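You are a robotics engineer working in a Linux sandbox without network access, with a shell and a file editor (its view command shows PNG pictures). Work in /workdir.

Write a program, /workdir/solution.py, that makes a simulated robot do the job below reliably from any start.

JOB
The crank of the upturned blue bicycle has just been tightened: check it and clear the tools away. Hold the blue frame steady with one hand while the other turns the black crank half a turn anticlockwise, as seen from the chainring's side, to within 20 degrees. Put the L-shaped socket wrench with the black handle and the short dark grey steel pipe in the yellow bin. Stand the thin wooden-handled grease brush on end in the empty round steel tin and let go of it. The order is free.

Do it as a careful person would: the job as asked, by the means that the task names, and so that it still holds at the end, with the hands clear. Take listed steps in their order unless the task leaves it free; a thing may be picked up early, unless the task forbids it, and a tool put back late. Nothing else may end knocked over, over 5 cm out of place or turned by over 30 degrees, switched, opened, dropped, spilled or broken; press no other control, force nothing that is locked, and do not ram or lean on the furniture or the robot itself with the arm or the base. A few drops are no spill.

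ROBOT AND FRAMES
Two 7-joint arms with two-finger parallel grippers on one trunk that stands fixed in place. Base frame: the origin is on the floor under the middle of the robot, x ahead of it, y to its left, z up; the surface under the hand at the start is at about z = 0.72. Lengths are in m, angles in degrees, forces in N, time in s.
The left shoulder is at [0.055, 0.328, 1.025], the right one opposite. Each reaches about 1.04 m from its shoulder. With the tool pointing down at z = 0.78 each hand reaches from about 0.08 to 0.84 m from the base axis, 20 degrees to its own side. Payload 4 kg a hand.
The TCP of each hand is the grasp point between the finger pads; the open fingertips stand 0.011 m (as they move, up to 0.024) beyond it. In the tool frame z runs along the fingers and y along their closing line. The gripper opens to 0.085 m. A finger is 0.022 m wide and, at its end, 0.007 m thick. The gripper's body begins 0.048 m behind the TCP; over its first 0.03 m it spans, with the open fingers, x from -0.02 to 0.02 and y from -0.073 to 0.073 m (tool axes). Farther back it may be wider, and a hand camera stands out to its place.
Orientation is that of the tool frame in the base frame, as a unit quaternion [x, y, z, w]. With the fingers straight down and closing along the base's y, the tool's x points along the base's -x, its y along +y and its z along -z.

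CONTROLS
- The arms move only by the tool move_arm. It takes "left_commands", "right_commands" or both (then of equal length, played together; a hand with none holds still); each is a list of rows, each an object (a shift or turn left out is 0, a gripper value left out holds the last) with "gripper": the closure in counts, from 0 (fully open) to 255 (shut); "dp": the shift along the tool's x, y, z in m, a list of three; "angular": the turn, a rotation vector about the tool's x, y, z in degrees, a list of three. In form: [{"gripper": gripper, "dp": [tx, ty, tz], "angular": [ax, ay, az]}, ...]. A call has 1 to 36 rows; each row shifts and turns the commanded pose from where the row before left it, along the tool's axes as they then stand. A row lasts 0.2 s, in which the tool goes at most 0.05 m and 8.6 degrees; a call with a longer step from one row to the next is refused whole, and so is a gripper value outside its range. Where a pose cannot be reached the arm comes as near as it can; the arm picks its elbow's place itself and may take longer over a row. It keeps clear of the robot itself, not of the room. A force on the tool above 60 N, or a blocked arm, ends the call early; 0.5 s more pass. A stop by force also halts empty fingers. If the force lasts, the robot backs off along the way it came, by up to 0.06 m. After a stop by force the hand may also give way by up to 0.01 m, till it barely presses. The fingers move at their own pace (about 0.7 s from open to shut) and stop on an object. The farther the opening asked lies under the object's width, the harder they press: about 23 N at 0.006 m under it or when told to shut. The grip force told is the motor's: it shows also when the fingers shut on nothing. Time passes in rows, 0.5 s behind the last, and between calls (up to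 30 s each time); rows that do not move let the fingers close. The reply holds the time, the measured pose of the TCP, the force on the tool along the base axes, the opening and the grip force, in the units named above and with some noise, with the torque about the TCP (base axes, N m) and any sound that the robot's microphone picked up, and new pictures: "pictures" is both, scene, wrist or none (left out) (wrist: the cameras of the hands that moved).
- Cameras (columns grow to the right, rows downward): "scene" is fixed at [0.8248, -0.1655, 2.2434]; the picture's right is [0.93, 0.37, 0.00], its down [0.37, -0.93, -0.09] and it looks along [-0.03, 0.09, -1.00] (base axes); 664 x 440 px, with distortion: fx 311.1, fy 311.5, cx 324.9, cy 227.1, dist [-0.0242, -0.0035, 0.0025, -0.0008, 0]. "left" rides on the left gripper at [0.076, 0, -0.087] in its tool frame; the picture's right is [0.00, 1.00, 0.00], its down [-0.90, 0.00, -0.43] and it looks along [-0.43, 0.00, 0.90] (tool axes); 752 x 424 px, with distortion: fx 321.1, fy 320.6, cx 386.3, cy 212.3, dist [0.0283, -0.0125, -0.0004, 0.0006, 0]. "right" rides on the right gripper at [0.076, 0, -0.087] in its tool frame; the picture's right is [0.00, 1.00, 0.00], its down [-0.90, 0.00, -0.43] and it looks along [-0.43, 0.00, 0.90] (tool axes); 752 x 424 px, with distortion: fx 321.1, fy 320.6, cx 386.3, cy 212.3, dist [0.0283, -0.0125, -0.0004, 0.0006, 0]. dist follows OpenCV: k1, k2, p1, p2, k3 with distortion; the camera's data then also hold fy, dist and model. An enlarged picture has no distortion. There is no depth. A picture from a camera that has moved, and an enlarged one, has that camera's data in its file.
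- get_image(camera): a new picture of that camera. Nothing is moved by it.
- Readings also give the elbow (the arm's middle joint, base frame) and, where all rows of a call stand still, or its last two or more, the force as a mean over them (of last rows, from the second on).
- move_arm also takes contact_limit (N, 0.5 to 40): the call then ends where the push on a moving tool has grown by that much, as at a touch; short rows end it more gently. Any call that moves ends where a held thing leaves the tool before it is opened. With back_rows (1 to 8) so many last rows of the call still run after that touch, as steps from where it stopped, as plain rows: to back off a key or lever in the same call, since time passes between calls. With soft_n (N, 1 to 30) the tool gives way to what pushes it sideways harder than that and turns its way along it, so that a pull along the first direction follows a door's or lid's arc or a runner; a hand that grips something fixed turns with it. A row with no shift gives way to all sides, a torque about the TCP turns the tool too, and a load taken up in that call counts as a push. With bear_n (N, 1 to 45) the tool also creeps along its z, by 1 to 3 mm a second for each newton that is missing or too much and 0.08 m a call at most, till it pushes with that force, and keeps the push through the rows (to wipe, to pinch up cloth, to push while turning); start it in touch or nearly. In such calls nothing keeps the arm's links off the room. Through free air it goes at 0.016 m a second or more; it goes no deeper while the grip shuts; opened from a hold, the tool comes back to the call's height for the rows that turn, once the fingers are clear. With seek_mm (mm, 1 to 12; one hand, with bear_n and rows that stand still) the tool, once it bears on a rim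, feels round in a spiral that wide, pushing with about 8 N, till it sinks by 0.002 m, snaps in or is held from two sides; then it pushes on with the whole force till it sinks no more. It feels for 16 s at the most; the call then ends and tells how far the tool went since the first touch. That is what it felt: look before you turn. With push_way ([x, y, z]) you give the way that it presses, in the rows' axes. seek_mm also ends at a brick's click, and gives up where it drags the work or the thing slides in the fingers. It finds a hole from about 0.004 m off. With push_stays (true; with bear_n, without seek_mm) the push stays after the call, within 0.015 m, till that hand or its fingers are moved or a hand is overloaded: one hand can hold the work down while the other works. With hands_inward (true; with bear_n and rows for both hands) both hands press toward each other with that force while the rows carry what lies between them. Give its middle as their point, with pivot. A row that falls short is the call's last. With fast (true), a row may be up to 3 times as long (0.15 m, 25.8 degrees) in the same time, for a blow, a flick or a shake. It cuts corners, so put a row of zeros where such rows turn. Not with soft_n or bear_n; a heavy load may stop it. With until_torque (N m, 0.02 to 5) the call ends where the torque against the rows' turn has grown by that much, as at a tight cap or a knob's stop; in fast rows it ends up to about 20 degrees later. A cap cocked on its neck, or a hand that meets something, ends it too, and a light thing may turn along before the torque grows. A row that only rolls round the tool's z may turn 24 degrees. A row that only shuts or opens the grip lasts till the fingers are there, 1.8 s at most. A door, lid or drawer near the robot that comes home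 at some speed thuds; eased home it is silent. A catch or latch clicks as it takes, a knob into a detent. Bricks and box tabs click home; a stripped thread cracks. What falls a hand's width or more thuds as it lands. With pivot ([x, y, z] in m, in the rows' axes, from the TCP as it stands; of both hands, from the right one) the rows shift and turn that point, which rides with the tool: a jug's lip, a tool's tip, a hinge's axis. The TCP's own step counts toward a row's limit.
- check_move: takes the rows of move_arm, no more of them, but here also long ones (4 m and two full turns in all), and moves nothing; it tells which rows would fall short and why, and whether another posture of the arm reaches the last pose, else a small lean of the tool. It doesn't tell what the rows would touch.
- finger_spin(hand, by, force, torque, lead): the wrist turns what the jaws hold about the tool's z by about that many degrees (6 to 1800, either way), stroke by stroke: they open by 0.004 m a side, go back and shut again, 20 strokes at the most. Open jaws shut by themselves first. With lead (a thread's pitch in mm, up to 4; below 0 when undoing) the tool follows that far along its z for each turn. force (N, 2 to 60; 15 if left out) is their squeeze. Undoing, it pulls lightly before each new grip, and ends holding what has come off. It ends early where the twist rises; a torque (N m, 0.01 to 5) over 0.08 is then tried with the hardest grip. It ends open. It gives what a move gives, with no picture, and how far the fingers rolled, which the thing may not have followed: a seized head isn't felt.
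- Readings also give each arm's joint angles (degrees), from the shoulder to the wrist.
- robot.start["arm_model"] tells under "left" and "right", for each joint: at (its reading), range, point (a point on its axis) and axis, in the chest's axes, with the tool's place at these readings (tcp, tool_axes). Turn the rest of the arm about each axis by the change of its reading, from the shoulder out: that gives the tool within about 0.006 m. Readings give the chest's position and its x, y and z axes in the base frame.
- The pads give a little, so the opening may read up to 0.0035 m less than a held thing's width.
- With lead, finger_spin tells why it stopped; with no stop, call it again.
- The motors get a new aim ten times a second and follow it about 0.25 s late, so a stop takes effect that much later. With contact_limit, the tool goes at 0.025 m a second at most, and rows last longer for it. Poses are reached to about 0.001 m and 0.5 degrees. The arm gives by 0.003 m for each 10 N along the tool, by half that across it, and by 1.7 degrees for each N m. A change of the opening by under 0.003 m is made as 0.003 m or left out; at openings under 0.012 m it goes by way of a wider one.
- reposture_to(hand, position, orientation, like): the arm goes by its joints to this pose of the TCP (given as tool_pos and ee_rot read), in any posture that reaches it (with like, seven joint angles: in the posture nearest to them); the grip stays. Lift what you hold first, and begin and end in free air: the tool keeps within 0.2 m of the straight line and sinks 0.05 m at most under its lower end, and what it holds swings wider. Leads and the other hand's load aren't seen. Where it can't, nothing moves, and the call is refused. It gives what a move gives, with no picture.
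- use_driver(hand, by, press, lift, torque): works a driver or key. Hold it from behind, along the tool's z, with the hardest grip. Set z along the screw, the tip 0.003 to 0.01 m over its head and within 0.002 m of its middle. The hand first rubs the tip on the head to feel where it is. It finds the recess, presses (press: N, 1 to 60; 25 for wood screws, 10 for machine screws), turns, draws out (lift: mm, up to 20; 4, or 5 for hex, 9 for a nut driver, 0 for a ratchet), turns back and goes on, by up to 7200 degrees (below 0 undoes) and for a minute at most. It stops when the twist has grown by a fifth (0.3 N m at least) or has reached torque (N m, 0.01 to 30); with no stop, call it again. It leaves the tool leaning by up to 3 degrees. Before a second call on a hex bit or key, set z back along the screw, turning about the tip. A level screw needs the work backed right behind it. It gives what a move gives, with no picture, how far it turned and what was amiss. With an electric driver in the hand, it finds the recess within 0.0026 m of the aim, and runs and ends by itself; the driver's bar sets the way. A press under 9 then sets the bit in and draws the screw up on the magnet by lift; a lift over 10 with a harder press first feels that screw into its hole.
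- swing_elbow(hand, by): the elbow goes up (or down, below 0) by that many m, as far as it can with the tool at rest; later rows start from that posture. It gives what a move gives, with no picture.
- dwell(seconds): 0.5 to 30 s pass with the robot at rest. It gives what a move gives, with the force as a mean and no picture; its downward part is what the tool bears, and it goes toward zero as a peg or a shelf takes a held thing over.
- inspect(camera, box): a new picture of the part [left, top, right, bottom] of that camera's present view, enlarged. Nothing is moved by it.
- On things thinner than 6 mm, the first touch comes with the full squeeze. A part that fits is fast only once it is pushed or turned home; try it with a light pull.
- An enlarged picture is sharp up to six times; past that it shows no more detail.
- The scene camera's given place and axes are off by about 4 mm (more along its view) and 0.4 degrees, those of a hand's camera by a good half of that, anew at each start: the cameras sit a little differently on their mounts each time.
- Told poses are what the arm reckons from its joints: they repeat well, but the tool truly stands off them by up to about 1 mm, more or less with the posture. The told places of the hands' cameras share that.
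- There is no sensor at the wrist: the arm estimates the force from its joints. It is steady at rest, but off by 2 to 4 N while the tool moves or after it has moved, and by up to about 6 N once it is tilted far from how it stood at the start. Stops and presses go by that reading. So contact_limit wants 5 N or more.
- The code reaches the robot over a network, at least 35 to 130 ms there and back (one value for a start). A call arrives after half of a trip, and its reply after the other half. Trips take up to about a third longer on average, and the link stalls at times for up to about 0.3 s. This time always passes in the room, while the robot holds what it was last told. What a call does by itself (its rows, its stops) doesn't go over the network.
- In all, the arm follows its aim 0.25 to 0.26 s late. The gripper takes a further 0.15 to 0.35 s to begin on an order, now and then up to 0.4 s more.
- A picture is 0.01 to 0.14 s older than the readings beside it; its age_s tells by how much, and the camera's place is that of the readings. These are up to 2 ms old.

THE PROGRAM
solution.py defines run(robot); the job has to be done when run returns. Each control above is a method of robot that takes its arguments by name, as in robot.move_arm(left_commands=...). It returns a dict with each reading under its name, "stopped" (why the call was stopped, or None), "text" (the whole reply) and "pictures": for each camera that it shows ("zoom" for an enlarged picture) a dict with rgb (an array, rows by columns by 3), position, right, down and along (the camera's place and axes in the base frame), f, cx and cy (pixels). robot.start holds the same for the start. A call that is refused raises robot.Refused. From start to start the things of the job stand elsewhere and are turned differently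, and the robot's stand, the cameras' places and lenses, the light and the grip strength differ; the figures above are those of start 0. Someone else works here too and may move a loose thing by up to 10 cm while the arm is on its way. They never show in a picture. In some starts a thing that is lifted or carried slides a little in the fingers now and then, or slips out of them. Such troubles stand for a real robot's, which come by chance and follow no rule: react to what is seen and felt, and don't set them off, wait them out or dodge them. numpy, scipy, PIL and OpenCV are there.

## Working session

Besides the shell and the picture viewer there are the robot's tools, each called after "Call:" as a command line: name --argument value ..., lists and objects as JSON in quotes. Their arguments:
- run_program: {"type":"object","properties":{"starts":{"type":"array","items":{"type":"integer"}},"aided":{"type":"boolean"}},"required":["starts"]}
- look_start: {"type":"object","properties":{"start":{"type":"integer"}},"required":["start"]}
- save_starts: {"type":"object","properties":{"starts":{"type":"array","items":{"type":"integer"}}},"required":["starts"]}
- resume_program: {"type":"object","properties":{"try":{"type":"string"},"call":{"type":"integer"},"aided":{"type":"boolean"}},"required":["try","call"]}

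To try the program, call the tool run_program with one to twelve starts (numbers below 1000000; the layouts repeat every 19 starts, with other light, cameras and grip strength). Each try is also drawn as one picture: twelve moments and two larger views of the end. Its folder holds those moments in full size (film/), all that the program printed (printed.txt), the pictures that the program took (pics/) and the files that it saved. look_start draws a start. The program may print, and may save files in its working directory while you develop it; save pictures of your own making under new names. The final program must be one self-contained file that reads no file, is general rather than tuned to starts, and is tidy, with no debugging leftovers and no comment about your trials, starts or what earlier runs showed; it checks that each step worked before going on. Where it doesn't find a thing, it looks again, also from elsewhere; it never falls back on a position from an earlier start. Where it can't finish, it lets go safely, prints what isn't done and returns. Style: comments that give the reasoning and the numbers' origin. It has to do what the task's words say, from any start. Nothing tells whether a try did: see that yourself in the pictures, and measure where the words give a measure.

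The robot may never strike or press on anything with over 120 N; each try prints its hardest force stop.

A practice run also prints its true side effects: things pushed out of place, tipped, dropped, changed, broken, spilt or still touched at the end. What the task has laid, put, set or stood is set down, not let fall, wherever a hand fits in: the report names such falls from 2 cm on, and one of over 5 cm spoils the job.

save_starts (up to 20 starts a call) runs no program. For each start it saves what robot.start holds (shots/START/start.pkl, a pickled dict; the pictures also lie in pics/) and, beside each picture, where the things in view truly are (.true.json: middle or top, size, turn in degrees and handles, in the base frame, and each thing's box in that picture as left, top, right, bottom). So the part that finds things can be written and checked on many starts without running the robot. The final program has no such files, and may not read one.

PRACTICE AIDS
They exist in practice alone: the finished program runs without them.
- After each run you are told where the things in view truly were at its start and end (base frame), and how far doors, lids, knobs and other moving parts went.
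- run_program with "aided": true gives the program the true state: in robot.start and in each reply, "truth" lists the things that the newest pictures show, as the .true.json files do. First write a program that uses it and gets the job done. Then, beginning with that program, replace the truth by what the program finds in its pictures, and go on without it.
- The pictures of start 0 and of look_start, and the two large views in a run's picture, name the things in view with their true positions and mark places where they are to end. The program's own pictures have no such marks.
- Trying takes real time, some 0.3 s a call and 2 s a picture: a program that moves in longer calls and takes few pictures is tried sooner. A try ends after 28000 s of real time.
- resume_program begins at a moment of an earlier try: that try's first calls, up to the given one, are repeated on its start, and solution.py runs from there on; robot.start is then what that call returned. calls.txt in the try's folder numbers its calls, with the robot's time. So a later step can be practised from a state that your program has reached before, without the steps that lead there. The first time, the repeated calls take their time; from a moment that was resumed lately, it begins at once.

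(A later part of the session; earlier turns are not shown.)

```bash
cd /workdir; cat dev/p2_arm.py; cat dev/truth_eyes.py dev/shim.py dev/dv.py
```

```text
# ---------------------------------------------------------------- arms

class Chain:
    """The kinematics of one arm, for whole batches of postures (joint angles in radians)."""

    # First guesses: elbow up or swung to either side, wrist bent either way, hand at three rolls.
    SEEDS = np.radians([(15 + swing, 35, swing, 85, 0, bend, roll) for swing in (0, -55, 55)
                        for bend in (55, -45) for roll in (0, -110, 110)])

    def __init__(self, start, side):
        model = start["arm_model"][side]
        chest = shift(*start["chest position"])
        chest[:3, :3] = np.transpose(start["chest axes"])
        self.zero = np.radians(model["at"])
        self.low, self.high = np.radians(model["range"]).T
        self.points = placed(chest, model["point"])
        self.axes = unit(np.array(model["axis"]) @ chest[:3, :3].T)
        self.tool = chest @ aimed(model["tcp"], model["tool_axes"][2], model["tool_axes"][1])
        self.skew = np.array([np.cross(np.eye(3), axis) for axis in self.axes])

    def forward(self, q):
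        """The tool's poses, and a point on each joint's axis with that axis."""
        rot, offset = np.tile(np.eye(3), (len(q), 1, 1)), np.zeros((len(q), 3))
        points, axes = np.empty((2, len(q), 7, 3))
        for j, skew in enumerate(self.skew):
            points[:, j], axes[:, j] = rot @ self.points[j] + offset, rot @ self.axes[j]
            angle = (q[:, j] - self.zero[j])[:, None, None]
            rot = rot @ (np.eye(3) + np.sin(angle) * skew + (1 - np.cos(angle)) * (skew @ skew))
            offset = points[:, j] - rot @ self.points[j]
        motion = np.tile(np.eye(4), (len(q), 1, 1))
        motion[:, :3, :3], motion[:, :3, 3] = rot, offset
        return motion @ self.tool, points, axes

    def solve(self, goals, q, rounds=20):
        """Damped least squares from q to the goals: the postures, and which of them got there."""
        lever = 0.3                     # m for each radian: about the hand's length
        for _ in range(rounds):
            tool, points, axes = self.forward(q)
            swing = Rotation.from_matrix(goals[..., :3, :3] @ tool[:, :3, :3].transpose(0, 2, 1))
            error = np.hstack([goals[..., :3, 3] - tool[:, :3, 3], lever * swing.as_rotvec()])
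            rates = np.concatenate([np.cross(axes, tool[:, None, :3, 3] - points), lever * axes], 2)
            normal = rates.transpose(0, 2, 1) @ rates + 1e-4 * np.eye(6)
            step = (rates @ np.linalg.solve(normal, error[..., None]))[..., 0]
            step *= 0.5 / np.maximum(np.abs(step).max(1, keepdims=True), 0.5)
            q = np.clip(q + step, self.low + 0.15, self.high - 0.15)    # 9 degrees of reserve
        return q, np.linalg.norm(error, axis=1) < 1e-3

    def strain(self, q):
        """How awkward postures are: 0 is easy; about 1 is a joint at its limit or a straight wrist,
        which cannot turn every way. An elbow that sinks toward the floor's things is ruled out."""
        room = np.degrees(np.minimum(q - self.low, self.high - q))
        elbow = self.forward(q)[1][:, 3, 2]
        straight_wrist = np.clip(1 - np.degrees(np.abs(q[:, 5])) / 30, 0, 1)
        return (1.5 * (np.clip(1 - room / 45, 0, 1) ** 2).sum(1) + 1.5 * straight_wrist ** 2
                + 0.1 * (q[:, [2, 4]] ** 2).sum(1) + np.where(elbow < FLOOR + 0.28, np.inf, 0))

    def postures(self, paths, now=None):
        """For paths of equally many poses, each pose near the one before it: the posture to begin
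        each path with, and the worst strain along it (infinite if it is out of reach). Given the
        posture that the arm has now, those near it are preferred."""
        paths = np.asarray(paths)
        seeds = self.SEEDS if now is None else np.vstack([self.SEEDS, now])
        goals = np.repeat(paths, len(seeds), axis=0)
        first, reached = self.solve(goals[:, 0], np.tile(seeds, (len(paths), 1)))
        q, worst = first, self.strain(first)
        for k in range(1, paths.shape[1]):
            before = q
            q, there = self.solve(goals[:, k], q, 7)
            reached &= there & (np.abs(q - before).max(1) < 1.0)    # no flip of the wrist
            worst = np.maximum(worst, self.strain(q))
        if now is not None:
            worst += 0.15 * np.abs(first - now).sum(1)
        worst = np.where(reached, worst, np.inf).reshape(len(paths), -1)
        best = worst.argmin(1)
        return first.reshape(len(paths), -1, 7)[np.arange(len(paths)), best], worst.min(1)


class Lost(Trouble):
    """What the hand held has left its fingers."""

    def __init__(self, tool, place):
        super().__init__(f"the {tool} left the fingers")
        self.place = place


class Arm:
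    """One arm with its gripper, moved by poses in the base frame."""

    OPEN = 0.085

    def __init__(self, robot, side):
        self.robot, self.side = robot, side
        self.outward = 1 if side == "left" else -1
        self.chain = Chain(robot.start, side)
        self.held = self.hold = None    # the tool in the fingers, and its pose in the hand
        self.reading = robot.start
        self.aim = self.pose            # rows count from the pose last commanded

    @property
    def pose(self):
        pose = shift(*self.reading[self.side + "_tool_pos"])
        pose[:3, :3] = Rotation.from_quat(self.reading[self.side + "_ee_rot"]).as_matrix()
        return pose

    @property
    def joints(self):
        return np.radians(self.reading[self.side + "_joint angles"])

    @property
    def opening(self):
        return self.reading[self.side + "_opening"]

    @property
    def force(self):
        return np.array(self.reading[self.side + "_force"])

    def at(self, pose, distance=0.004, angle=2.0):
        off, turned = apart(self.pose, pose)
        return off < distance and turned < angle

    def _send(self, rows, aim, **options):
        """Play rows that end at aim. After a stop the robot goes on from where the hand stands."""
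        self.reading = self.robot.move_arm(**{self.side + "_commands": rows}, **options)
        self.aim = self.pose if self.reading["stopped"] else aim
        if self.held and self.opening < 0.003:
            tool, self.held = self.held, None
            raise Lost(tool, self.pose)
        return self.reading["stopped"]

    def move(self, way, step=0.04, angle=7.5, **options):
        """Go in straight lines through the poses of way. Returns why it stopped early, or None."""
        poses = [self.aim]
        for goal in way:
            poses += between(poses[-1], goal, step, angle)
        for first in range(0, len(poses) - 1, 36):                  # 36 rows to a call
            part = poses[first:first + 37]
            rows = [{"dp": (inverse(a) @ b)[:3, 3].tolist(), "angular": twist(a, b).tolist()}
                    for a, b in zip(part, part[1:])]
            if stopped := self._send(rows, part[-1], **options):
                return stopped
        if not self.at(self.aim, 0.002, 1.0):                       # an outstretched arm lags
            if stopped := self._send([{}, {}], self.aim):
                return stopped
        if not self.at(self.aim, 0.003, 1.5):                       # it fell short, or gave way
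            self.aim = self.pose
        return None

    def go(self, way, **options):
        """Move where nothing should be met, and make sure of arriving."""
        stopped = self.move(way, **options)
        if not stopped and not self.at(way[-1], 0.003, 1.5):
            stopped = self.move(way[-1:], **options)
        if stopped or not self.at(way[-1]):
            raise Trouble(f"the {self.side} hand did not get to its place ({stopped or 'out of reach'})")

    def grip(self, opening):
        """Set the opening (0.335 mm to a count); 0 presses with the whole force."""
        if opening and abs(opening - self.opening) < 0.002:
            return
        before = self.pose
        self._send([{"gripper": int(np.clip(round(255 - opening / 0.000335), 0, 255))}], self.aim)
        if not self.at(before, 0.0015):     # closing fingers draw the hand onto a fixed thing
            self.aim = self.pose

    def look(self):
        """A new picture from this hand's camera."""
        return View(self.robot.get_image(camera=self.side), self)

    def reposture(self, pose, q):
        """Go to pose by the joints, into posture q. Returns whether the robot found a way."""
        try:
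            self.reading = self.robot.reposture_to(
                hand=self.side, position=pose[:3, 3].tolist(), like=np.degrees(q).tolist(),
                orientation=Rotation.from_matrix(pose[:3, :3]).as_quat().tolist())
        except self.robot.Refused:
            return False
        arrived = not self.reading["stopped"] and self.at(pose, 0.01, 4)
        self.aim = pose if arrived else self.pose
        return arrived

    def raised(self, pose, q, level):
        """The pose lifted to level, and drawn in as far as an outstretched arm needs for that."""
        rise = max(level - pose[2, 3], 0)
        inward = unit((self.chain.points[1] - pose[:3, 3]) * (1, 1, 0))
        poses = np.array([shift(*rise * (Z + share * inward)) @ pose for share in (0, 0.25, 0.5, 0.8)])
        postures, reached = self.chain.solve(poses, np.tile(q, (len(poses), 1)))
        easy = reached & (postures[:, 3] > min(q[3], np.radians(25)) - 0.02)    # elbow still bent
        return poses[easy.argmax()]

    def travel(self, goal, q=None):
        """Cross over everything on the floor to goal, and arrive in the posture q.

        The TCP goes straight, but the hand turns as it would if all joints ran evenly to q: that
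        picks the way round that keeps the last joint off its limit.
        """
        if q is None:
            (q,), (strain,) = self.chain.postures([[goal]], self.joints)
            if np.isinf(strain):
                raise Trouble(f"a place is out of the {self.side} arm's reach")
        # A move by the joints may sag by 0.05 m; a load may tip a little further than it was seen.
        level, step = CRUISE + 0.04, 0.04
        if self.held:
            load = placed(np.array([self.aim, goal]) @ self.hold, self.held.balls[:, :3])
            hanging = ([[self.aim[2, 3]], [goal[2, 3]]] - load[..., 2]).max()
            level, step = FLOOR + BIN_TOP + 0.05 + max(hanging, 0.035), 0.03
        start, end = self.raised(self.aim, self.joints, level), self.raised(goal, q, level)
        if start[2, 3] > self.aim[2, 3] + 0.002:
            self.go([start], step=step)
        change = np.degrees(np.abs(q - self.joints).max())
        count = 1 + int(change / (25 if self.held else 60))
        postures = np.linspace(self.joints, q, count + 1)[1:]
        way = self.chain.forward(postures)[0]
        way[:, :3, 3] = np.linspace(start[:3, 3], end[:3, 3], count + 1)[1:]
        way[-1] = end
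        postures = self.chain.solve(way, postures)[0]
        if self.held or change < 45:
            # Rows are smooth, but the robot places the elbow itself; where that has strayed far
            # from the plan, it is put right at the end.
            stopped = self.move(way, step)
            if stopped:
                raise Trouble(f"the {self.side} hand was stopped on its way ({stopped})")
            if not self.at(end, 0.02, 5) or np.degrees(np.abs(self.joints - postures[-1]).max()) > 50:
                self.reposture(end, postures[-1])
        else:
            # Hops by the joints, short enough to stay near the straight line.
            for pose, posture in zip(way, postures):
                self.reposture(pose, posture)
        if not np.allclose(self.aim, goal, atol=1e-4):
            self.go([goal], step=step)


import pickle,sys
NAMES={WRENCH:'socket wrench',PIPE:'steel pipe',BRUSH:'grease brush',BIN:'spares bin',TIN:'open tin'}
class View:
    n=0; mem={}
    def __init__(s,reply,arm):
        s.truth={t['name']:t for t in reply['truth']}; s.arm=arm; s.hand=arm.pose
        View.mem.update(s.truth)
        View.n+=1
        f=sys._getframe(2); tag=f.f_code.co_name+'<'+f.f_back.f_code.co_name
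        if 'pictures' in reply:
            pickle.dump(dict(pic=reply['pictures'][arm.side],truth=s.truth,hand=arm.pose,opening=arm.opening,side=arm.side,tag=tag,held=str(arm.held) if arm.held else None,hold=arm.hold),open('v%03d.pkl'%View.n,'wb'))
        print('  view',View.n,tag,*['| %s %s y%d t%d'%(n.split()[-1],t['centre'],t['yaw'],t['tilt']) for n,t in s.truth.items() if n in NAMES.values()])
class FloorMap:
    def add(s,v): pass
    def clutter(s,pts): return 30*np.maximum(pts[...,0].max(1)-0.55,0)
def find(thing,view,near=None):
    t=view.truth.get(NAMES[thing])
    if not t: return None
    def P(z): return shift(*t['centre'][:2],z)@turn(Z,t['yaw'])
    if thing is WRENCH:
        # the sign of the tilt does not tell the side up
        return P(FLOOR+0.0105)@turn(Z,180)@shift(0,-0.0345)
    if thing is PIPE: return P(FLOOR+0.0125)
    if thing is BRUSH: return P(FLOOR+0.007)
    if thing==BIN: return P(FLOOR)@turn(Z,-90)
    return shift(*t['centre'][:2],FLOOR)
def find_frame(views): return shift(*View.mem['crank']['pivot'])@turn(Z,-80)
def find_crank(views,bike): return bike,26+View.mem['crank']['now']
def find_hold(tool,view,hold):
    t=view.truth.get(tool.name)
    if not t: print('   HOLD unseen'); return None
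    c=placed(inverse(view.hand@hold),[t['centre']])[0]-((0,0.0345,0) if tool is WRENCH else 0)
    ends=placed(view.hand@hold,tool.balls[:,:3])[:,2]
    print('   HOLD',tool,'off',(c*1000).round(1),'z',t['foot_top_z'],'expected',[round((ends-tool.balls[:,3]).min(),3),round((ends+tool.balls[:,3]).max(),3)])
    return hold@shift(c[0],0,c[2]) if abs(c[0])>0.002 else hold
import builtins as _b
_log=open('log.txt','w',buffering=1)
def print(*a):
    _b.print(*a,file=_log)
    if not str(a[0]).startswith(' '): _b.print(*a)
class Wrap:
    def __init__(s,r): s.r=r; s.start=r.start; s.Refused=r.Refused; s.n=0; s.last=r.start
    def __getattr__(s,name):
        def f(**kw):
            try: L=getattr(s.r,name)(**kw)
            except s.r.Refused as e:
                print('   #refused',name,e); raise
            s.n+=1
            if 'time_s' in L and 'left_tool_pos' in L:
                s.last=L
                h=kw.get('hand') or ('left' if 'left_commands' in kw else 'right')
                rows=kw.get(h+'_commands',[])
                print('   #%d t=%.0f %s %s n=%d%s'%(s.n,L['time_s'],name[:4],h[0],len(rows),' cl' if 'contact_limit' in kw else ''),L[h+'_tool_pos'],'q',' '.join('%d'%round(a) for a in L[h+'_joint angles']),'F',L[h+'_force'],'o',L[h+'_opening'],L[h+'_grip_force'],L['stopped'] or '',*[(k,L[k]) for k in L if 'sound' in k or 'short' in k or 'hear' in k])
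            return L
        return f
def wrap(r): return Wrap(r)

import pickle,numpy as np,cv2,sys
from scipy.spatial.transform import Rotation as Rot
def L(run,n): 
    import glob
    return pickle.load(open(glob.glob(f'/workdir/runs/{run:03d}_*/{n}.pkl')[0],'rb'))
def proj(p,P):
    P=np.asarray(P,float); d=P-p['position']; z=d@p['along']; x=d@p['right']/z; y=d@p['down']/z
    if 'dist' in p:
        k1,k2,p1,p2,k3=p['dist']; r2=x*x+y*y; g=1+k1*r2+k2*r2*r2
        x,y=x*g+2*p1*x*y+p2*(r2+2*x*x),y*g+p1*(r2+2*y*y)+2*p2*x*y
    return np.stack([p['cx']+p['f']*x,p['cy']+p.get('fy',p['f'])*y],-1)
def ray(p,uv):
    uv=np.asarray(uv,float)
    if 'dist' in p:
        K=np.array([[p['f'],0,p['cx']],[0,p['fy'],p['cy']],[0,0,1]])
        x,y=cv2.undistortPoints(uv.reshape(1,1,2),K,np.array(p['dist'])).ravel()
    else: x=(uv[0]-p['cx'])/p['f']; y=(uv[1]-p['cy'])/p['f']
    d=p['along']+x*p['right']+y*p['down']; return d/np.linalg.norm(d)
def tri(obs):
    A=np.zeros((3,3));b=np.zeros(3)
    for p,uv in obs:
        d=ray(p,uv);M=np.eye(3)-np.outer(d,d);A+=M;b+=M@p['position']
    P=np.linalg.solve(A,b)
    return P,[np.round(proj(p,P)-uv,1) for p,uv in obs]
def ortho(p,O,U,V,ur,vr,res,grid=0.01):
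    """picture of the plane O+u U+v V, u rightwards, v upwards, with a grid"""
    O,U,V=map(lambda a:np.array(a,float),(O,U,V))
    us=np.arange(ur[0],ur[1],res); vs=np.arange(vr[1],vr[0],-res)
    P=O+us[None,:,None]*U+vs[:,None,None]*V
    m=proj(p,P).astype(np.float32)
    im=cv2.remap(p['rgb'],m[...,0],m[...,1],cv2.INTER_CUBIC)
    if grid:
        ov=im.copy()
        for k in range(int(np.ceil(ur[0]/grid)),int(ur[1]/grid)+1):
            c=int(round((k*grid-ur[0])/res)); cv2.line(ov,(c,0),(c,len(vs)),(0,255,0) if k%5==0 else (0,255,255),1)
            if k%5==0: cv2.putText(im,'%d'%round(k*grid*1000),(c+2,12),0,0.4,(255,0,255),1); cv2.putText(ov,'%d'%round(k*grid*1000),(c+2,12),0,0.4,(255,0,255),1)
        for k in range(int(np.ceil(vr[0]/grid)),int(vr[1]/grid)+1):
            c=int(round((vr[1]-k*grid)/res)); cv2.line(ov,(0,c),(len(us),c),(0,255,0) if k%5==0 else (0,255,255),1)
            if k%5==0: cv2.putText(im,'%d'%round(k*grid*1000),(2,c-2),0,0.4,(255,0,255),1); cv2.putText(ov,'%d'%round(k*grid*1000),(2,c-2),0,0.4,(255,0,255),1)
        im=cv2.addWeighted(im,0.75,ov,0.25,0)
    return im
def save(ims,cols=2,name='m'):
    w=max(i.shape[1] for i in ims);h=max(i.shape[0] for i in ims)
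    W=np.zeros((h*((len(ims)+cols-1)//cols),w*cols,3),np.uint8)
    for k,i in enumerate(ims):
        if i.ndim==2: i=np.dstack([i]*3)
        W[h*(k//cols):h*(k//cols)+i.shape[0],w*(k%cols):w*(k%cols)+i.shape[1]]=i
    cv2.imwrite(f'/workdir/v/{name}.png',W[...,::-1])
def tool(p,h):
    s=p['state']; return np.array(s[h+'_tool_pos']),Rot.from_quat(s[h+'_ee_rot']).as_matrix()
def V(run,start,n):
    return pickle.load(open(f'/workdir/runs/{run:03d}_start{start}/v{n:03d}.pkl','rb'))
```

```bash
cd /workdir; head -c 29000 dev/p4_job.py
```

```text
# ---------------------------------------------------------------- the job

CRUISE = FLOOR + 0.185      # a TCP this high keeps fingers and load 0.03 m over the bin's rim
DOWN = turn(X, 180)         # fingers down, with the hand's camera on the +x side
PLAY = 0.012                # how much wider than a tool the fingers open round it
TOUCH = 6.0                 # N: the lightest contact that stands out of the force reading's drift
ATTEMPTS = 8                # a tool may be moved, slip, or need passing across, and more than once

# Spots on the floor to look at, with the distance to look from. The first four show all that the
# hands reach; the others show it from elsewhere, for what was hidden or in glare.
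LOOKOUTS = [(0.42, 0.2, 0.55), (0.42, -0.2, 0.55), (0.76, -0.16, 0.42), (0.72, 0.16, 0.42),
            (0.36, 0.0, 0.4), (0.58, -0.05, 0.4), (0.58, -0.4, 0.4), (0.34, -0.42, 0.4),
            (0.34, 0.4, 0.4), (0.56, 0.34, 0.4), (0.84, -0.36, 0.36), (0.86, -0.06, 0.34)]


def lifted(pose, height):
    """Pose, raised to a TCP height."""
    return shift(z=height - pose[2, 3]) @ pose


def levelled(pose):
    """The pose with the same origin and compass direction whose z axis points up."""
    return shift(*pose[:3, 3]) @ turn(Z, heading(pose))


def gazing(camera, target):
    """The hand's pose that has its camera at this place and the target in the middle of the
    picture's upper half, which the fingers leave free: 9 degrees off the tool's z axis."""
    way = np.subtract(target, camera)
    return aimed(camera, way, np.cross(way, Z)) @ turn(Y, 9) @ shift(*-CAMERA)


class Job:
    def __init__(self, robot):
        self.left, self.right = self.arms = Arm(robot, "left"), Arm(robot, "right")
        self.where = {}             # the pose at which each thing was last seen
        self.floor = FloorMap()

    # ------------------------------------------------------------ common

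    def solids(self, *but):
        """Everything known to be in the way, except the things named."""
        shapes = {BIKE: bike_solids, BIN: bin_solids, TIN: tin_solids,
                  WRENCH: WRENCH.solids, PIPE: PIPE.solids, BRUSH: BRUSH.solids}
        return ROBOT_STAND + [solid for thing, pose in self.where.items() if thing not in but
                              for solid in shapes[thing](pose)]

    @staticmethod
    def easiest(arm, paths, costs, batch=24):
        """The path with the least cost and strain together, as (path, first posture, that sum),
        or None. Paths are tried cheapest first, until no further one can win."""
        order = [k for k in np.argsort(costs) if np.isfinite(costs[k])]
        best, now = None, arm.joints if arm.held else None
        for first in range(0, len(order), batch):
            part = order[first:first + batch]
            if best and costs[part[0]] >= best[2]:
                break
            postures, strains = arm.chain.postures([paths[k] for k in part], now)
            sums = strains + [costs[k] for k in part]
            k = sums.argmin()
            if sums[k] < (best[2] if best else np.inf):
                best = paths[part[k]], postures[k], sums[k]
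        return best

    @staticmethod
    def rest(arm):
        """Go out to the arm's own side, where it is in the way of nothing."""
        aside = shift(0.33, 0.55 * arm.outward, FLOOR + 0.42) @ DOWN
        if not arm.at(aside, 0.02, 10):
            arm.travel(aside)

    def make_room(self, arm):
        self.rest(self.left if arm is self.right else self.right)

    def unfold(self):
        """Turn each hand's camera outward, which brings all joints near the middle of their range."""
        for arm in self.arms:
            goal = shift(*arm.pose[:3, 3]) @ DOWN
            if not arm.reposture(goal, arm.chain.postures([[goal]])[0][0]):
                arm.travel(goal)

    # ------------------------------------------------------------ looking

    def look_down(self, x, y, distance, arm=None):
        """Look at a spot on the floor, from as nearly overhead as the arm and the bicycle allow."""
        arm = arm or (self.left if y > 0 else self.right)
        bearing = np.degrees(np.arctan2(y - 0.33 * arm.outward, x))
        slants = np.array([-20, -9, 0, 10, 20, 30, 40])
        poses = np.array([shift(x, y, FLOOR) @ turn(Z, bearing / 2) @ turn(Y, -slant)
                          @ shift(z=distance) @ DOWN @ turn(Y, 9) @ shift(*-CAMERA)
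                          for slant in slants])
        free = clearance(poses, hand_balls(arm.OPEN), self.solids()) > 0.06
        choice = self.easiest(arm, poses[:, None], np.where(free, np.abs(slants) / 40, np.inf))
        if not choice:
            raise Trouble(f"the {arm.side} hand cannot look at the floor at {x:.2f}, {y:.2f}")
        self.make_room(arm)
        if not arm.held and arm.opening < 0.08:
            arm.grip(arm.OPEN)
        arm.travel(choice[0][0], choice[1])
        view = arm.look()
        self.floor.add(view)
        return view

    def search(self, *things):
        """Look over the floor until the place of each of these things is known."""
        for lookout in LOOKOUTS:
            if all(thing in self.where for thing in things):
                return
            try:
                view = self.look_down(*lookout)
            except Trouble as trouble:
                print(f"Looking from elsewhere: {trouble}.")
                continue
            for thing in (BIN, TIN, WRENCH, PIPE, BRUSH):
                if thing not in self.where and (pose := find(thing, view)) is not None:
                    self.where[thing] = pose
        if missing := [str(thing) for thing in things if thing not in self.where]:
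            raise Trouble("nowhere to be seen: " + ", ".join(missing))

    def watch(self, thing, arm):
        """Look at a thing from where the hand is, until it is at rest. Returns its pose."""
        for _ in range(5):
            before, pose = self.where.pop(thing), find(thing, arm.look(), self.where.get(thing))
            if pose is None:
                self.strayed[thing] = before
                raise Trouble(f"the {thing} is no longer where it was")
            self.where[thing] = pose
            off, turned = apart(levelled(before), levelled(pose))
            if off < 0.004 and turned < 3:
                return pose
        raise Trouble(f"the {thing} does not come to rest")

    def locate(self, thing):
        """Make sure of a thing's place: first round where it was last known, then everywhere."""
        if thing not in self.where and thing in self.strayed:
            last = self.strayed.pop(thing)
            pose = find(thing, self.look_down(*last[:2, 3], 0.45))
            if pose is not None:
                self.where[thing] = pose
        self.search(thing)

    # ------------------------------------------------------------ crank

    def find_bike(self):
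        """Both hands look ahead; the two pictures together give the frame's place."""
        for x, y, z in ((0.5, 0.25, 1.42), (0.56, 0.2, 1.3)):
            views = []
            for arm in self.arms:
                arm.travel(gazing((x, y * arm.outward, z), (1.0, 0.1 * arm.outward, 1.2)))
                views.append(arm.look())
            if (pose := find_frame(views)) is not None:
                self.where[BIKE] = pose
                return
        raise Trouble("the blue frame is nowhere to be seen")

    def read_crank(self):
        """Look at the chainring from two places; this also sets the frame's place exactly.
        Returns the crank's angle, anticlockwise from the rear."""
        for places in (((0.17, -0.29, 0.03), (0.0, -0.31, 0.04)),
                       ((0.12, -0.28, -0.08), (0.02, -0.28, 0.12))):
            views = []
            for place in places:
                camera, spindle = placed(self.where[BIKE], [place, (0, -CRANK_OUT, 0)])
                self.right.travel(gazing(camera, spindle))
                views.append(self.right.look())
            if seen := find_crank(views, self.where[BIKE]):
                self.where[BIKE], angle = seen
                return angle
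        raise Trouble("the crank cannot be made out")

    def hold_frame(self):
        """Grip the down tube with the left hand, far enough from the spindle to leave the other
        hand its circle. Returns the pose to withdraw to."""
        arm, (a, b, radius) = self.left, DOWN_TUBE
        along = unit(np.subtract(b, a))
        grips = [self.where[BIKE] @ aimed(a + 0.2 * along, Y, way * np.cross(along, Y))
                 for way in (1, -1)]
        choice = self.easiest(arm, [[grip @ shift(z=-back) for back in (0.22, 0.15, 0.07, 0.0)]
                                    for grip in grips], [0, 0])
        if not choice:
            raise Trouble("the frame is out of reach")
        path, posture, _ = choice
        arm.travel(path[0], posture)
        arm.go(path[1:2])
        arm.look()
        arm.go(path[2:3])
        arm.go(path[3:], contact_limit=10)
        arm.grip(0)
        if abs(arm.opening - 2 * radius) > 0.012:
            raise Trouble(f"the fingers met {arm.opening:.3f} m, which is not the down tube")
        return path[0]

    def swing_crank(self, begin, end):
        """Take the crank arm with the right hand and carry it from one angle to another."""
        arm, bike = self.right, self.where[BIKE]
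        # The fingers go just outside the chainring. Leaning outward by 18 degrees, the hand has
        # its wrist on the spindle's axis, so the arm stays nearly still while the hand rolls.
        lean = np.radians(18)
        grips = [aimed((RING_RADIUS + 0.027, -CRANK_OUT, 0), np.cos(lean) * Y + np.sin(lean) * X, way * Z)
                 for way in (1, -1)]
        angles = np.linspace(begin, end, 2 + int(abs(end - begin) / 12))
        back = -bike[:3, 1]
        paths = []
        for grip in grips:
            arc = [bike @ turn(Y, -angle) @ grip for angle in angles]
            paths.append([shift(*0.16 * back) @ arc[0], shift(*0.1 * back) @ arc[0],
                          arc[0] @ shift(z=-0.05), *arc,
                          arc[-1] @ shift(z=-0.05), shift(*0.1 * back) @ arc[-1],
                          shift(*0.16 * back) @ arc[-1]])
        choice = self.easiest(arm, paths, [0, 0])
        if not choice:
            raise Trouble("the crank's circle is out of reach")
        path, posture, _ = choice
        arm.grip(0.05)
        arm.travel(path[0], posture)
        arm.go(path[1:3])
        arm.go(path[3:4], contact_limit=10)
        arm.grip(0)
        if not 0.012 < arm.opening < 0.028:
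            raise Trouble(f"the fingers met {arm.opening:.3f} m, which is not the crank arm")
        arm.move(path[4:-3], angle=4.1)
        arm.grip(0.05)
        arm.go(path[-3:])
        arm.grip(arm.OPEN)

    def turn_crank(self):
        angle = self.read_crank()
        goal = angle + 180
        away = self.hold_frame()
        self.swing_crank(angle, goal)
        print("crank", angle, self.read_crank())
        self.left.grip(self.left.OPEN)
        self.left.go([away])

    # ------------------------------------------------------------ taking a tool

    def grasps(self, tool):
        """The ways to take a lying tool, as (tool poses, their costs)."""
        lying = self.where[tool]
        opening = 2 * tool.radius + PLAY
        tips = [(x, y * (opening / 2 + 0.0075), fingertip(opening - PLAY / 2))
                for x in (-0.011, 0.011) for y in (-1, 1)]
        if tool is BRUSH:
            # Leaning toward the handle's end, the hand still points well down once the brush
            # is upright.
            leans = [(0, 30, 0.0), (0, 22, 0.2), (0, 12, 0.5), (0, 0, 0.8), (0, -15, 1.2),
                     (180, -22, 0.6), (180, -10, 0.8), (180, 5, 1.0), (180, 18, 1.2), (180, 30, 1.3)]
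        else:
            # Leaning away from its camera, the hand is narrow enough for the bin either way round.
            # But the more it leans, the less of the pads bears on the tool.
            leans = [(flip, pitch, cost) for flip in (0, 180)
                     for pitch, cost in ((0, 0.2), (10, 0.0), (18, 0.3), (26, 0.8), (34, 1.5))]
        # The wrench goes in with the hand leaning over its socket, so it is taken that way.
        rolls = (-4 * np.sign(lying[2, 2]), 0) if tool is WRENCH else (0,)
        poses, costs = [], []
        for hold, roll, (flip, pitch, cost), aside in itertools.product(
                tool.holds, rolls, leans, (0, -0.003, 0.003)):
            pose = (levelled(lying) @ shift(hold, aside) @ turn(X, roll) @ turn(Z, flip)
                    @ turn(Y, -pitch) @ DOWN)
            # As deep as can be: the lowest corner of a fingertip ends 1.5 mm over the floor.
            sink = (placed(pose, tips)[:, 2].min() - FLOOR - 0.0015) / -pose[2, 2]
            poses.append(pose @ shift(z=sink))
            costs.append(cost + tool.weight * 25 * abs(hold - tool.holds[0]) + 60 * abs(aside)
                         + 0.03 * abs(roll - rolls[0]))
        poses = np.array(poses)
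        gaps = np.min([clearance(poses @ shift(z=-back), hand_balls(opening), self.solids(tool))
                       for back in (0, 0.03, 0.08)], axis=0)
        # A gap under 5 mm costs; a finger that grazes a round neighbour only rolls it aside.
        costs = costs + 150 * np.maximum(0.005 - gaps, 0)
        return poses, np.where(gaps > -0.004, costs, np.inf)

    @staticmethod
    def approach(grasp):
        """From over a grasp down into it; the last stretch runs along the fingers."""
        return [lifted(grasp @ shift(z=-0.1), CRUISE), grasp @ shift(z=-0.045), grasp]

    def plan_take(self, tool, destination, least=np.inf):
        """The best (arm, grasp, posture) for which destination(arm, tool, hold) has a place, if
        the two together cost less than least."""
        poses, costs = self.grasps(tool)
        order = [k for k in np.argsort(costs)[:150] if np.isfinite(costs[k])]
        best = None
        for arm in self.arms if order else ():
            postures, strains = arm.chain.postures([self.approach(poses[k]) for k in order])
            # Far over on the other arm's side it would come too near that arm.
            sums = costs[order] + strains + 10 * max(-arm.outward * self.where[tool][1, 3] - 0.25, 0)
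            tried = []
            for n in np.argsort(sums):
                grasp = poses[order[n]]
                if sums[n] >= least:
                    break
                # Grasps that are turned alike have the same places open to them.
                if any(apart(grasp, other)[1] < 3 for other in tried):
                    continue
                tried.append(grasp)
                place = destination(arm, tool, inverse(grasp) @ self.where[tool])
                if place and sums[n] + place[2] < least:
                    best, least = (arm, grasp, postures[n]), sums[n] + place[2]
        print('  plan', tool, destination.__name__, best and best[0].side, round(least, 2), best and (inverse(best[1]) @ self.where[tool])[:3, [0, 3]].T.round(3).tolist())
        return best

    def take(self, tool, arm, grasp, posture):
        """Close in on the tool, looking at it again at each stop, then grip and lift it."""
        self.make_room(arm)
        planned = levelled(self.where[tool])
        arm.grip(2 * tool.radius + PLAY)
        arm.travel(self.approach(grasp)[0], posture)
        for stop in (1, 2):
            seen = levelled(self.watch(tool, arm))
            off, turned = apart(planned, seen)
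            if off > 0.015 or turned > 8:
                raise Trouble(f"the {tool} lies {off:.3f} m and {turned:.0f} degrees off the plan")
            over, near, goal = self.approach(seen @ inverse(planned) @ grasp)
            arm.go([near])
        arm.move([goal], contact_limit=TOUCH)
        if not arm.at(goal, 0.005):
            raise Trouble(f"the fingers met something beside the {tool}")
        arm.grip(0)
        if abs(arm.opening - 2 * tool.radius) > 0.005:
            raise Trouble(f"the fingers met {arm.opening:.3f} m, which is not the {tool}")
        arm.held, arm.hold = tool, inverse(arm.pose) @ self.where.pop(tool)
        arm.hold[1, 3] = 0          # closing has drawn it to the middle
        arm.go([shift(z=0.04) @ arm.aim], step=0.012)
        self.check_hold(arm, arm.look())
        arm.go([over], step=0.03)

    def check_hold(self, arm, view):
        """See how the tool lies in the fingers now."""
        hold = find_hold(arm.held, view, arm.hold)
        if hold is not None:
            arm.hold = hold

    def let_go(self, arm):
        tool, arm.held = arm.held, None
        self.where[tool] = arm.pose @ arm.hold
        arm.grip(2 * tool.radius + 0.007)

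    @staticmethod
    def lying_flat(hold):
        """The hand's pose over a tool that lies along x at the origin, the side up that it was
        taken from."""
        hand = inverse(hold)
        return hand if hand[2, 2] < 0 else turn(X, 180) @ hand

    def carry(self, arm, container, destination):
        """Bring the tool over its container, and see that both are as the plan has them.
        Returns the path that goes on from there."""
        for _ in range(4):
            place = destination(arm, arm.held, arm.hold)
            if not place:
                raise Trouble(f"the {arm.side} hand cannot bring the {arm.held} into the {container}")
            path, posture, _ = place
            if arm.at(path[0], 0.03, 12):
                arm.go(path[:1], step=0.02)
            else:
                arm.travel(path[0], posture)
            planned = inverse(self.where[container]) @ arm.pose @ arm.hold
            self.check_hold(arm, arm.look())
            off, turned = apart(planned, inverse(self.watch(container, arm)) @ arm.pose @ arm.hold)
            if off < 0.003 and turned < 3:
                return path
        raise Trouble(f"the {arm.held} does not stay lined up with the {container}")

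    # ------------------------------------------------------------ bin

    def place_in_bin(self, arm, tool, hold):
        """Where the hand can lay the tool on the bin's floor: (path, posture, cost) or None."""
        box = self.where[BIN]
        load = np.column_stack([placed(hold, tool.balls[:, :3]), tool.balls[:, 3]])
        hand = hand_balls(2 * tool.radius + 0.007)
        poses, costs = [], []
        for way, roll in itertools.product((0, 180), range(-24, 25, 4)):
            pose = turn(Z, way) @ turn(X, roll) @ self.lying_flat(hold)
            # The knuckles are the widest part, so they go in the middle.
            knuckles = placed(pose, [(0, 0, -0.073)])[0]
            lowest = (placed(pose, load[:, :3])[:, 2] - load[:, 3]).min()
            for along in np.arange(-0.02, 0.025, 0.004):
                poses.append(box @ shift(along, -knuckles[1], BIN_FLOOR - lowest) @ pose)
                costs.append(60 * (-lowest - tool.radius) + abs(roll) / 100)
        poses = np.array(poses)
        balls = np.vstack([hand, load])
        walls = np.min([clearance(shift(z=up) @ poses, balls, bin_solids(box))
                        for up in np.arange(0, 0.13, 0.02)], axis=0)
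        # The pipe has to cross the wrench's socket, but should miss its handle.
        inside = [solid for other in (WRENCH, PIPE) if other in self.where
                  for solid in other.solids(self.where[other])[:2]]
        contents = clearance(poses, balls, inside)
        costs = (costs + 200 * np.maximum(0.008 - walls, 0) + 20 * np.maximum(0.03 - walls, 0)
                 + 100 * np.maximum(0.006 - contents, 0))
        costs[(walls < 0.002) | (clearance(poses, hand, self.solids(BIN, WRENCH, PIPE)) < 0.01)] = np.inf
        return self.easiest(arm, [[lifted(pose, CRUISE), shift(z=0.07) @ pose, pose] for pose in poses],
                            costs)

    def lay_in_bin(self, arm):
        path = self.carry(arm, BIN, self.place_in_bin)
        arm.move([shift(z=-0.003) @ path[-1]], contact_limit=TOUCH)
        arm.look()
        # It may come to rest on the other tool, which is 0.025 m thick at most.
        if arm.pose[2, 3] > path[-1][2, 3] + 0.035:
            raise Trouble(f"the {arm.held} met something over the bin's floor")
        self.let_go(arm)
        arm.go([path[0]], step=0.02)

    # ------------------------------------------------------------ floor

    def place_on_floor(self, arm, tool, hold):
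        """A free spot that both hands reach, to take the tool anew: (path, posture, cost) or None."""
        spots = np.array([shift(x, y, FLOOR + tool.radius) @ turn(Z, yaw)
                          for x in np.arange(0.36, 0.57, 0.025) for y in np.arange(-0.15, 0.151, 0.025)
                          for yaw in range(0, 360, 30)])
        poses = spots @ self.lying_flat(hold)
        spots = poses @ hold
        solids = self.solids(tool)
        gaps = np.minimum(clearance(spots, tool.balls, solids),
                          clearance(poses, hand_balls(0.04), solids))
        costs = (30 * np.maximum(0.06 - gaps, 0) + 2 * np.abs(spots[:, 1, 3])
                 + self.floor.clutter(placed(spots, tool.balls[:, :3])))
        costs[gaps < 0.02] = np.inf
        return self.easiest(arm, [[lifted(pose, CRUISE), pose] for pose in poses], costs)

    def lay_on_floor(self, arm):
        place = self.place_on_floor(arm, arm.held, arm.hold)
        if not place:
            raise Trouble(f"there is no free spot to lay the {arm.held} on")
        (over, pose), posture, _ = place
        arm.travel(over, posture)
        arm.go([shift(z=0.04) @ pose], step=0.025)
        arm.move([shift(z=-0.003) @ pose], contact_limit=TOUCH)
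        self.let_go(arm)
        arm.go([arm.aim @ shift(z=-0.045), over], step=0.02)

    # ------------------------------------------------------------ tin

    def place_in_tin(self, arm, tool, hold):
        """Where the hand can stand the brush in the tin: (path, posture, cost) or None."""
        # Bristles down, it leans on the rim by 9 degrees: enough not to topple the other way,
        # too little for its foot to slide (that takes a friction of 0.17). It leans away from
        # the hand, which then points down more steeply.
        lean = 9
        foot = TIN_RADIUS - 0.002 - tool.radius - TIN_TOP * np.tan(np.radians(lean))
        standing = (shift(-foot, 0, TIN_FLOOR + 0.001) @ turn(Y, 90 - lean)
                    @ shift(-tool.bars[-1][1][0]) @ self.lying_flat(hold))
        sides = np.array([self.where[TIN] @ turn(Z, yaw) for yaw in range(0, 360, 15)])
        poses = sides @ standing
        gaps = clearance(poses, hand_balls(0.04), self.solids(TIN, tool))
        # The arm, from the gripper's body on, has to stay well over what lies on the floor.
        low = placed(poses, hand_balls(0.04)[:, :3])[..., 2].min(1) < TIN_TOP + FLOOR + 0.02
        costs = np.where((gaps > 0.015) & ~low, 20 * np.maximum(0.05 - gaps, 0), np.inf)
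        # It goes down through the middle of the tin and only then over to the rim.
        middles = sides @ shift(0.02) @ standing
        return self.easiest(arm, [[shift(z=0.11) @ middle, shift(z=0.02) @ middle, shift(z=0.008) @ pose,
                                   pose, pose @ shift(z=-0.08)] for pose, middle in zip(poses, middles)], costs)

    def stand_in_tin(self, arm):
        # Once the brush is upright the camera looks past the tin, so it is looked at beforehand.
        self.look_down(*self.where[TIN][:2, 3], 0.32, arm)
        path = self.carry(arm, TIN, self.place_in_tin)
        arm.move(path[1:4], contact_limit=TOUCH)
        arm.look()
        if arm.pose[2, 3] > path[3][2, 3] + 0.015:
            raise Trouble("the brush met something over the tin's floor")
        self.let_go(arm)
        arm.grip(0.05)
        arm.go([path[4]], step=0.02)
        arm.go([shift(z=0.1) @ arm.aim])
        arm.look()

    # ------------------------------------------------------------ one tool, from start to end

    def recover(self):
        """After trouble: back out of wherever the hands are, and lay down what they hold."""
        for arm in self.arms:
            if arm.pose[2, 3] < CRUISE - 0.005:
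                arm.go([lifted(arm.aim, CRUISE)], step=0.02)
            if arm.held:
                self.lay_on_floor(arm)

    def clear_away(self, tool, container, destination, deliver):
        for _ in range(ATTEMPTS):
            try:
                self.recover()
                self.locate(container)
                self.locate(tool)
                plan = self.plan_take(tool, destination)
                if not plan:
                    # No hand gets it from here to there: lay it down where both reach it.
                    if not (plan := self.plan_take(tool, self.place_on_floor)):
                        raise Trouble(f"no hand can take the {tool} where it lies")
                    self.take(tool, *plan)
                    self.lay_on_floor(plan[0])
                    continue
                self.take(tool, *plan)
                deliver(plan[0])
                self.look_down(*self.where[container][:2, 3], 0.36, plan[0])
                return
            except Lost as lost:
                print(f"Trying again: {lost}.")
                self.strayed[tool] = lost.place
            except Trouble as trouble:
                print(f"Trying again: {trouble}.")


def run(robot):
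    robot = wrap(robot)
    job = Job(robot)
    job.strayed = {}
    job.unfold()
    job.find_bike()
    job.turn_crank()
    job.search(BIN, TIN, WRENCH, PIPE, BRUSH)
    job.clear_away(WRENCH, BIN, job.place_in_bin, job.lay_in_bin)
    job.clear_away(PIPE, BIN, job.place_in_bin, job.lay_in_bin)
    job.clear_away(BRUSH, TIN, job.place_in_tin, job.stand_in_tin)
    for arm in job.arms:
        job.rest(arm)
```

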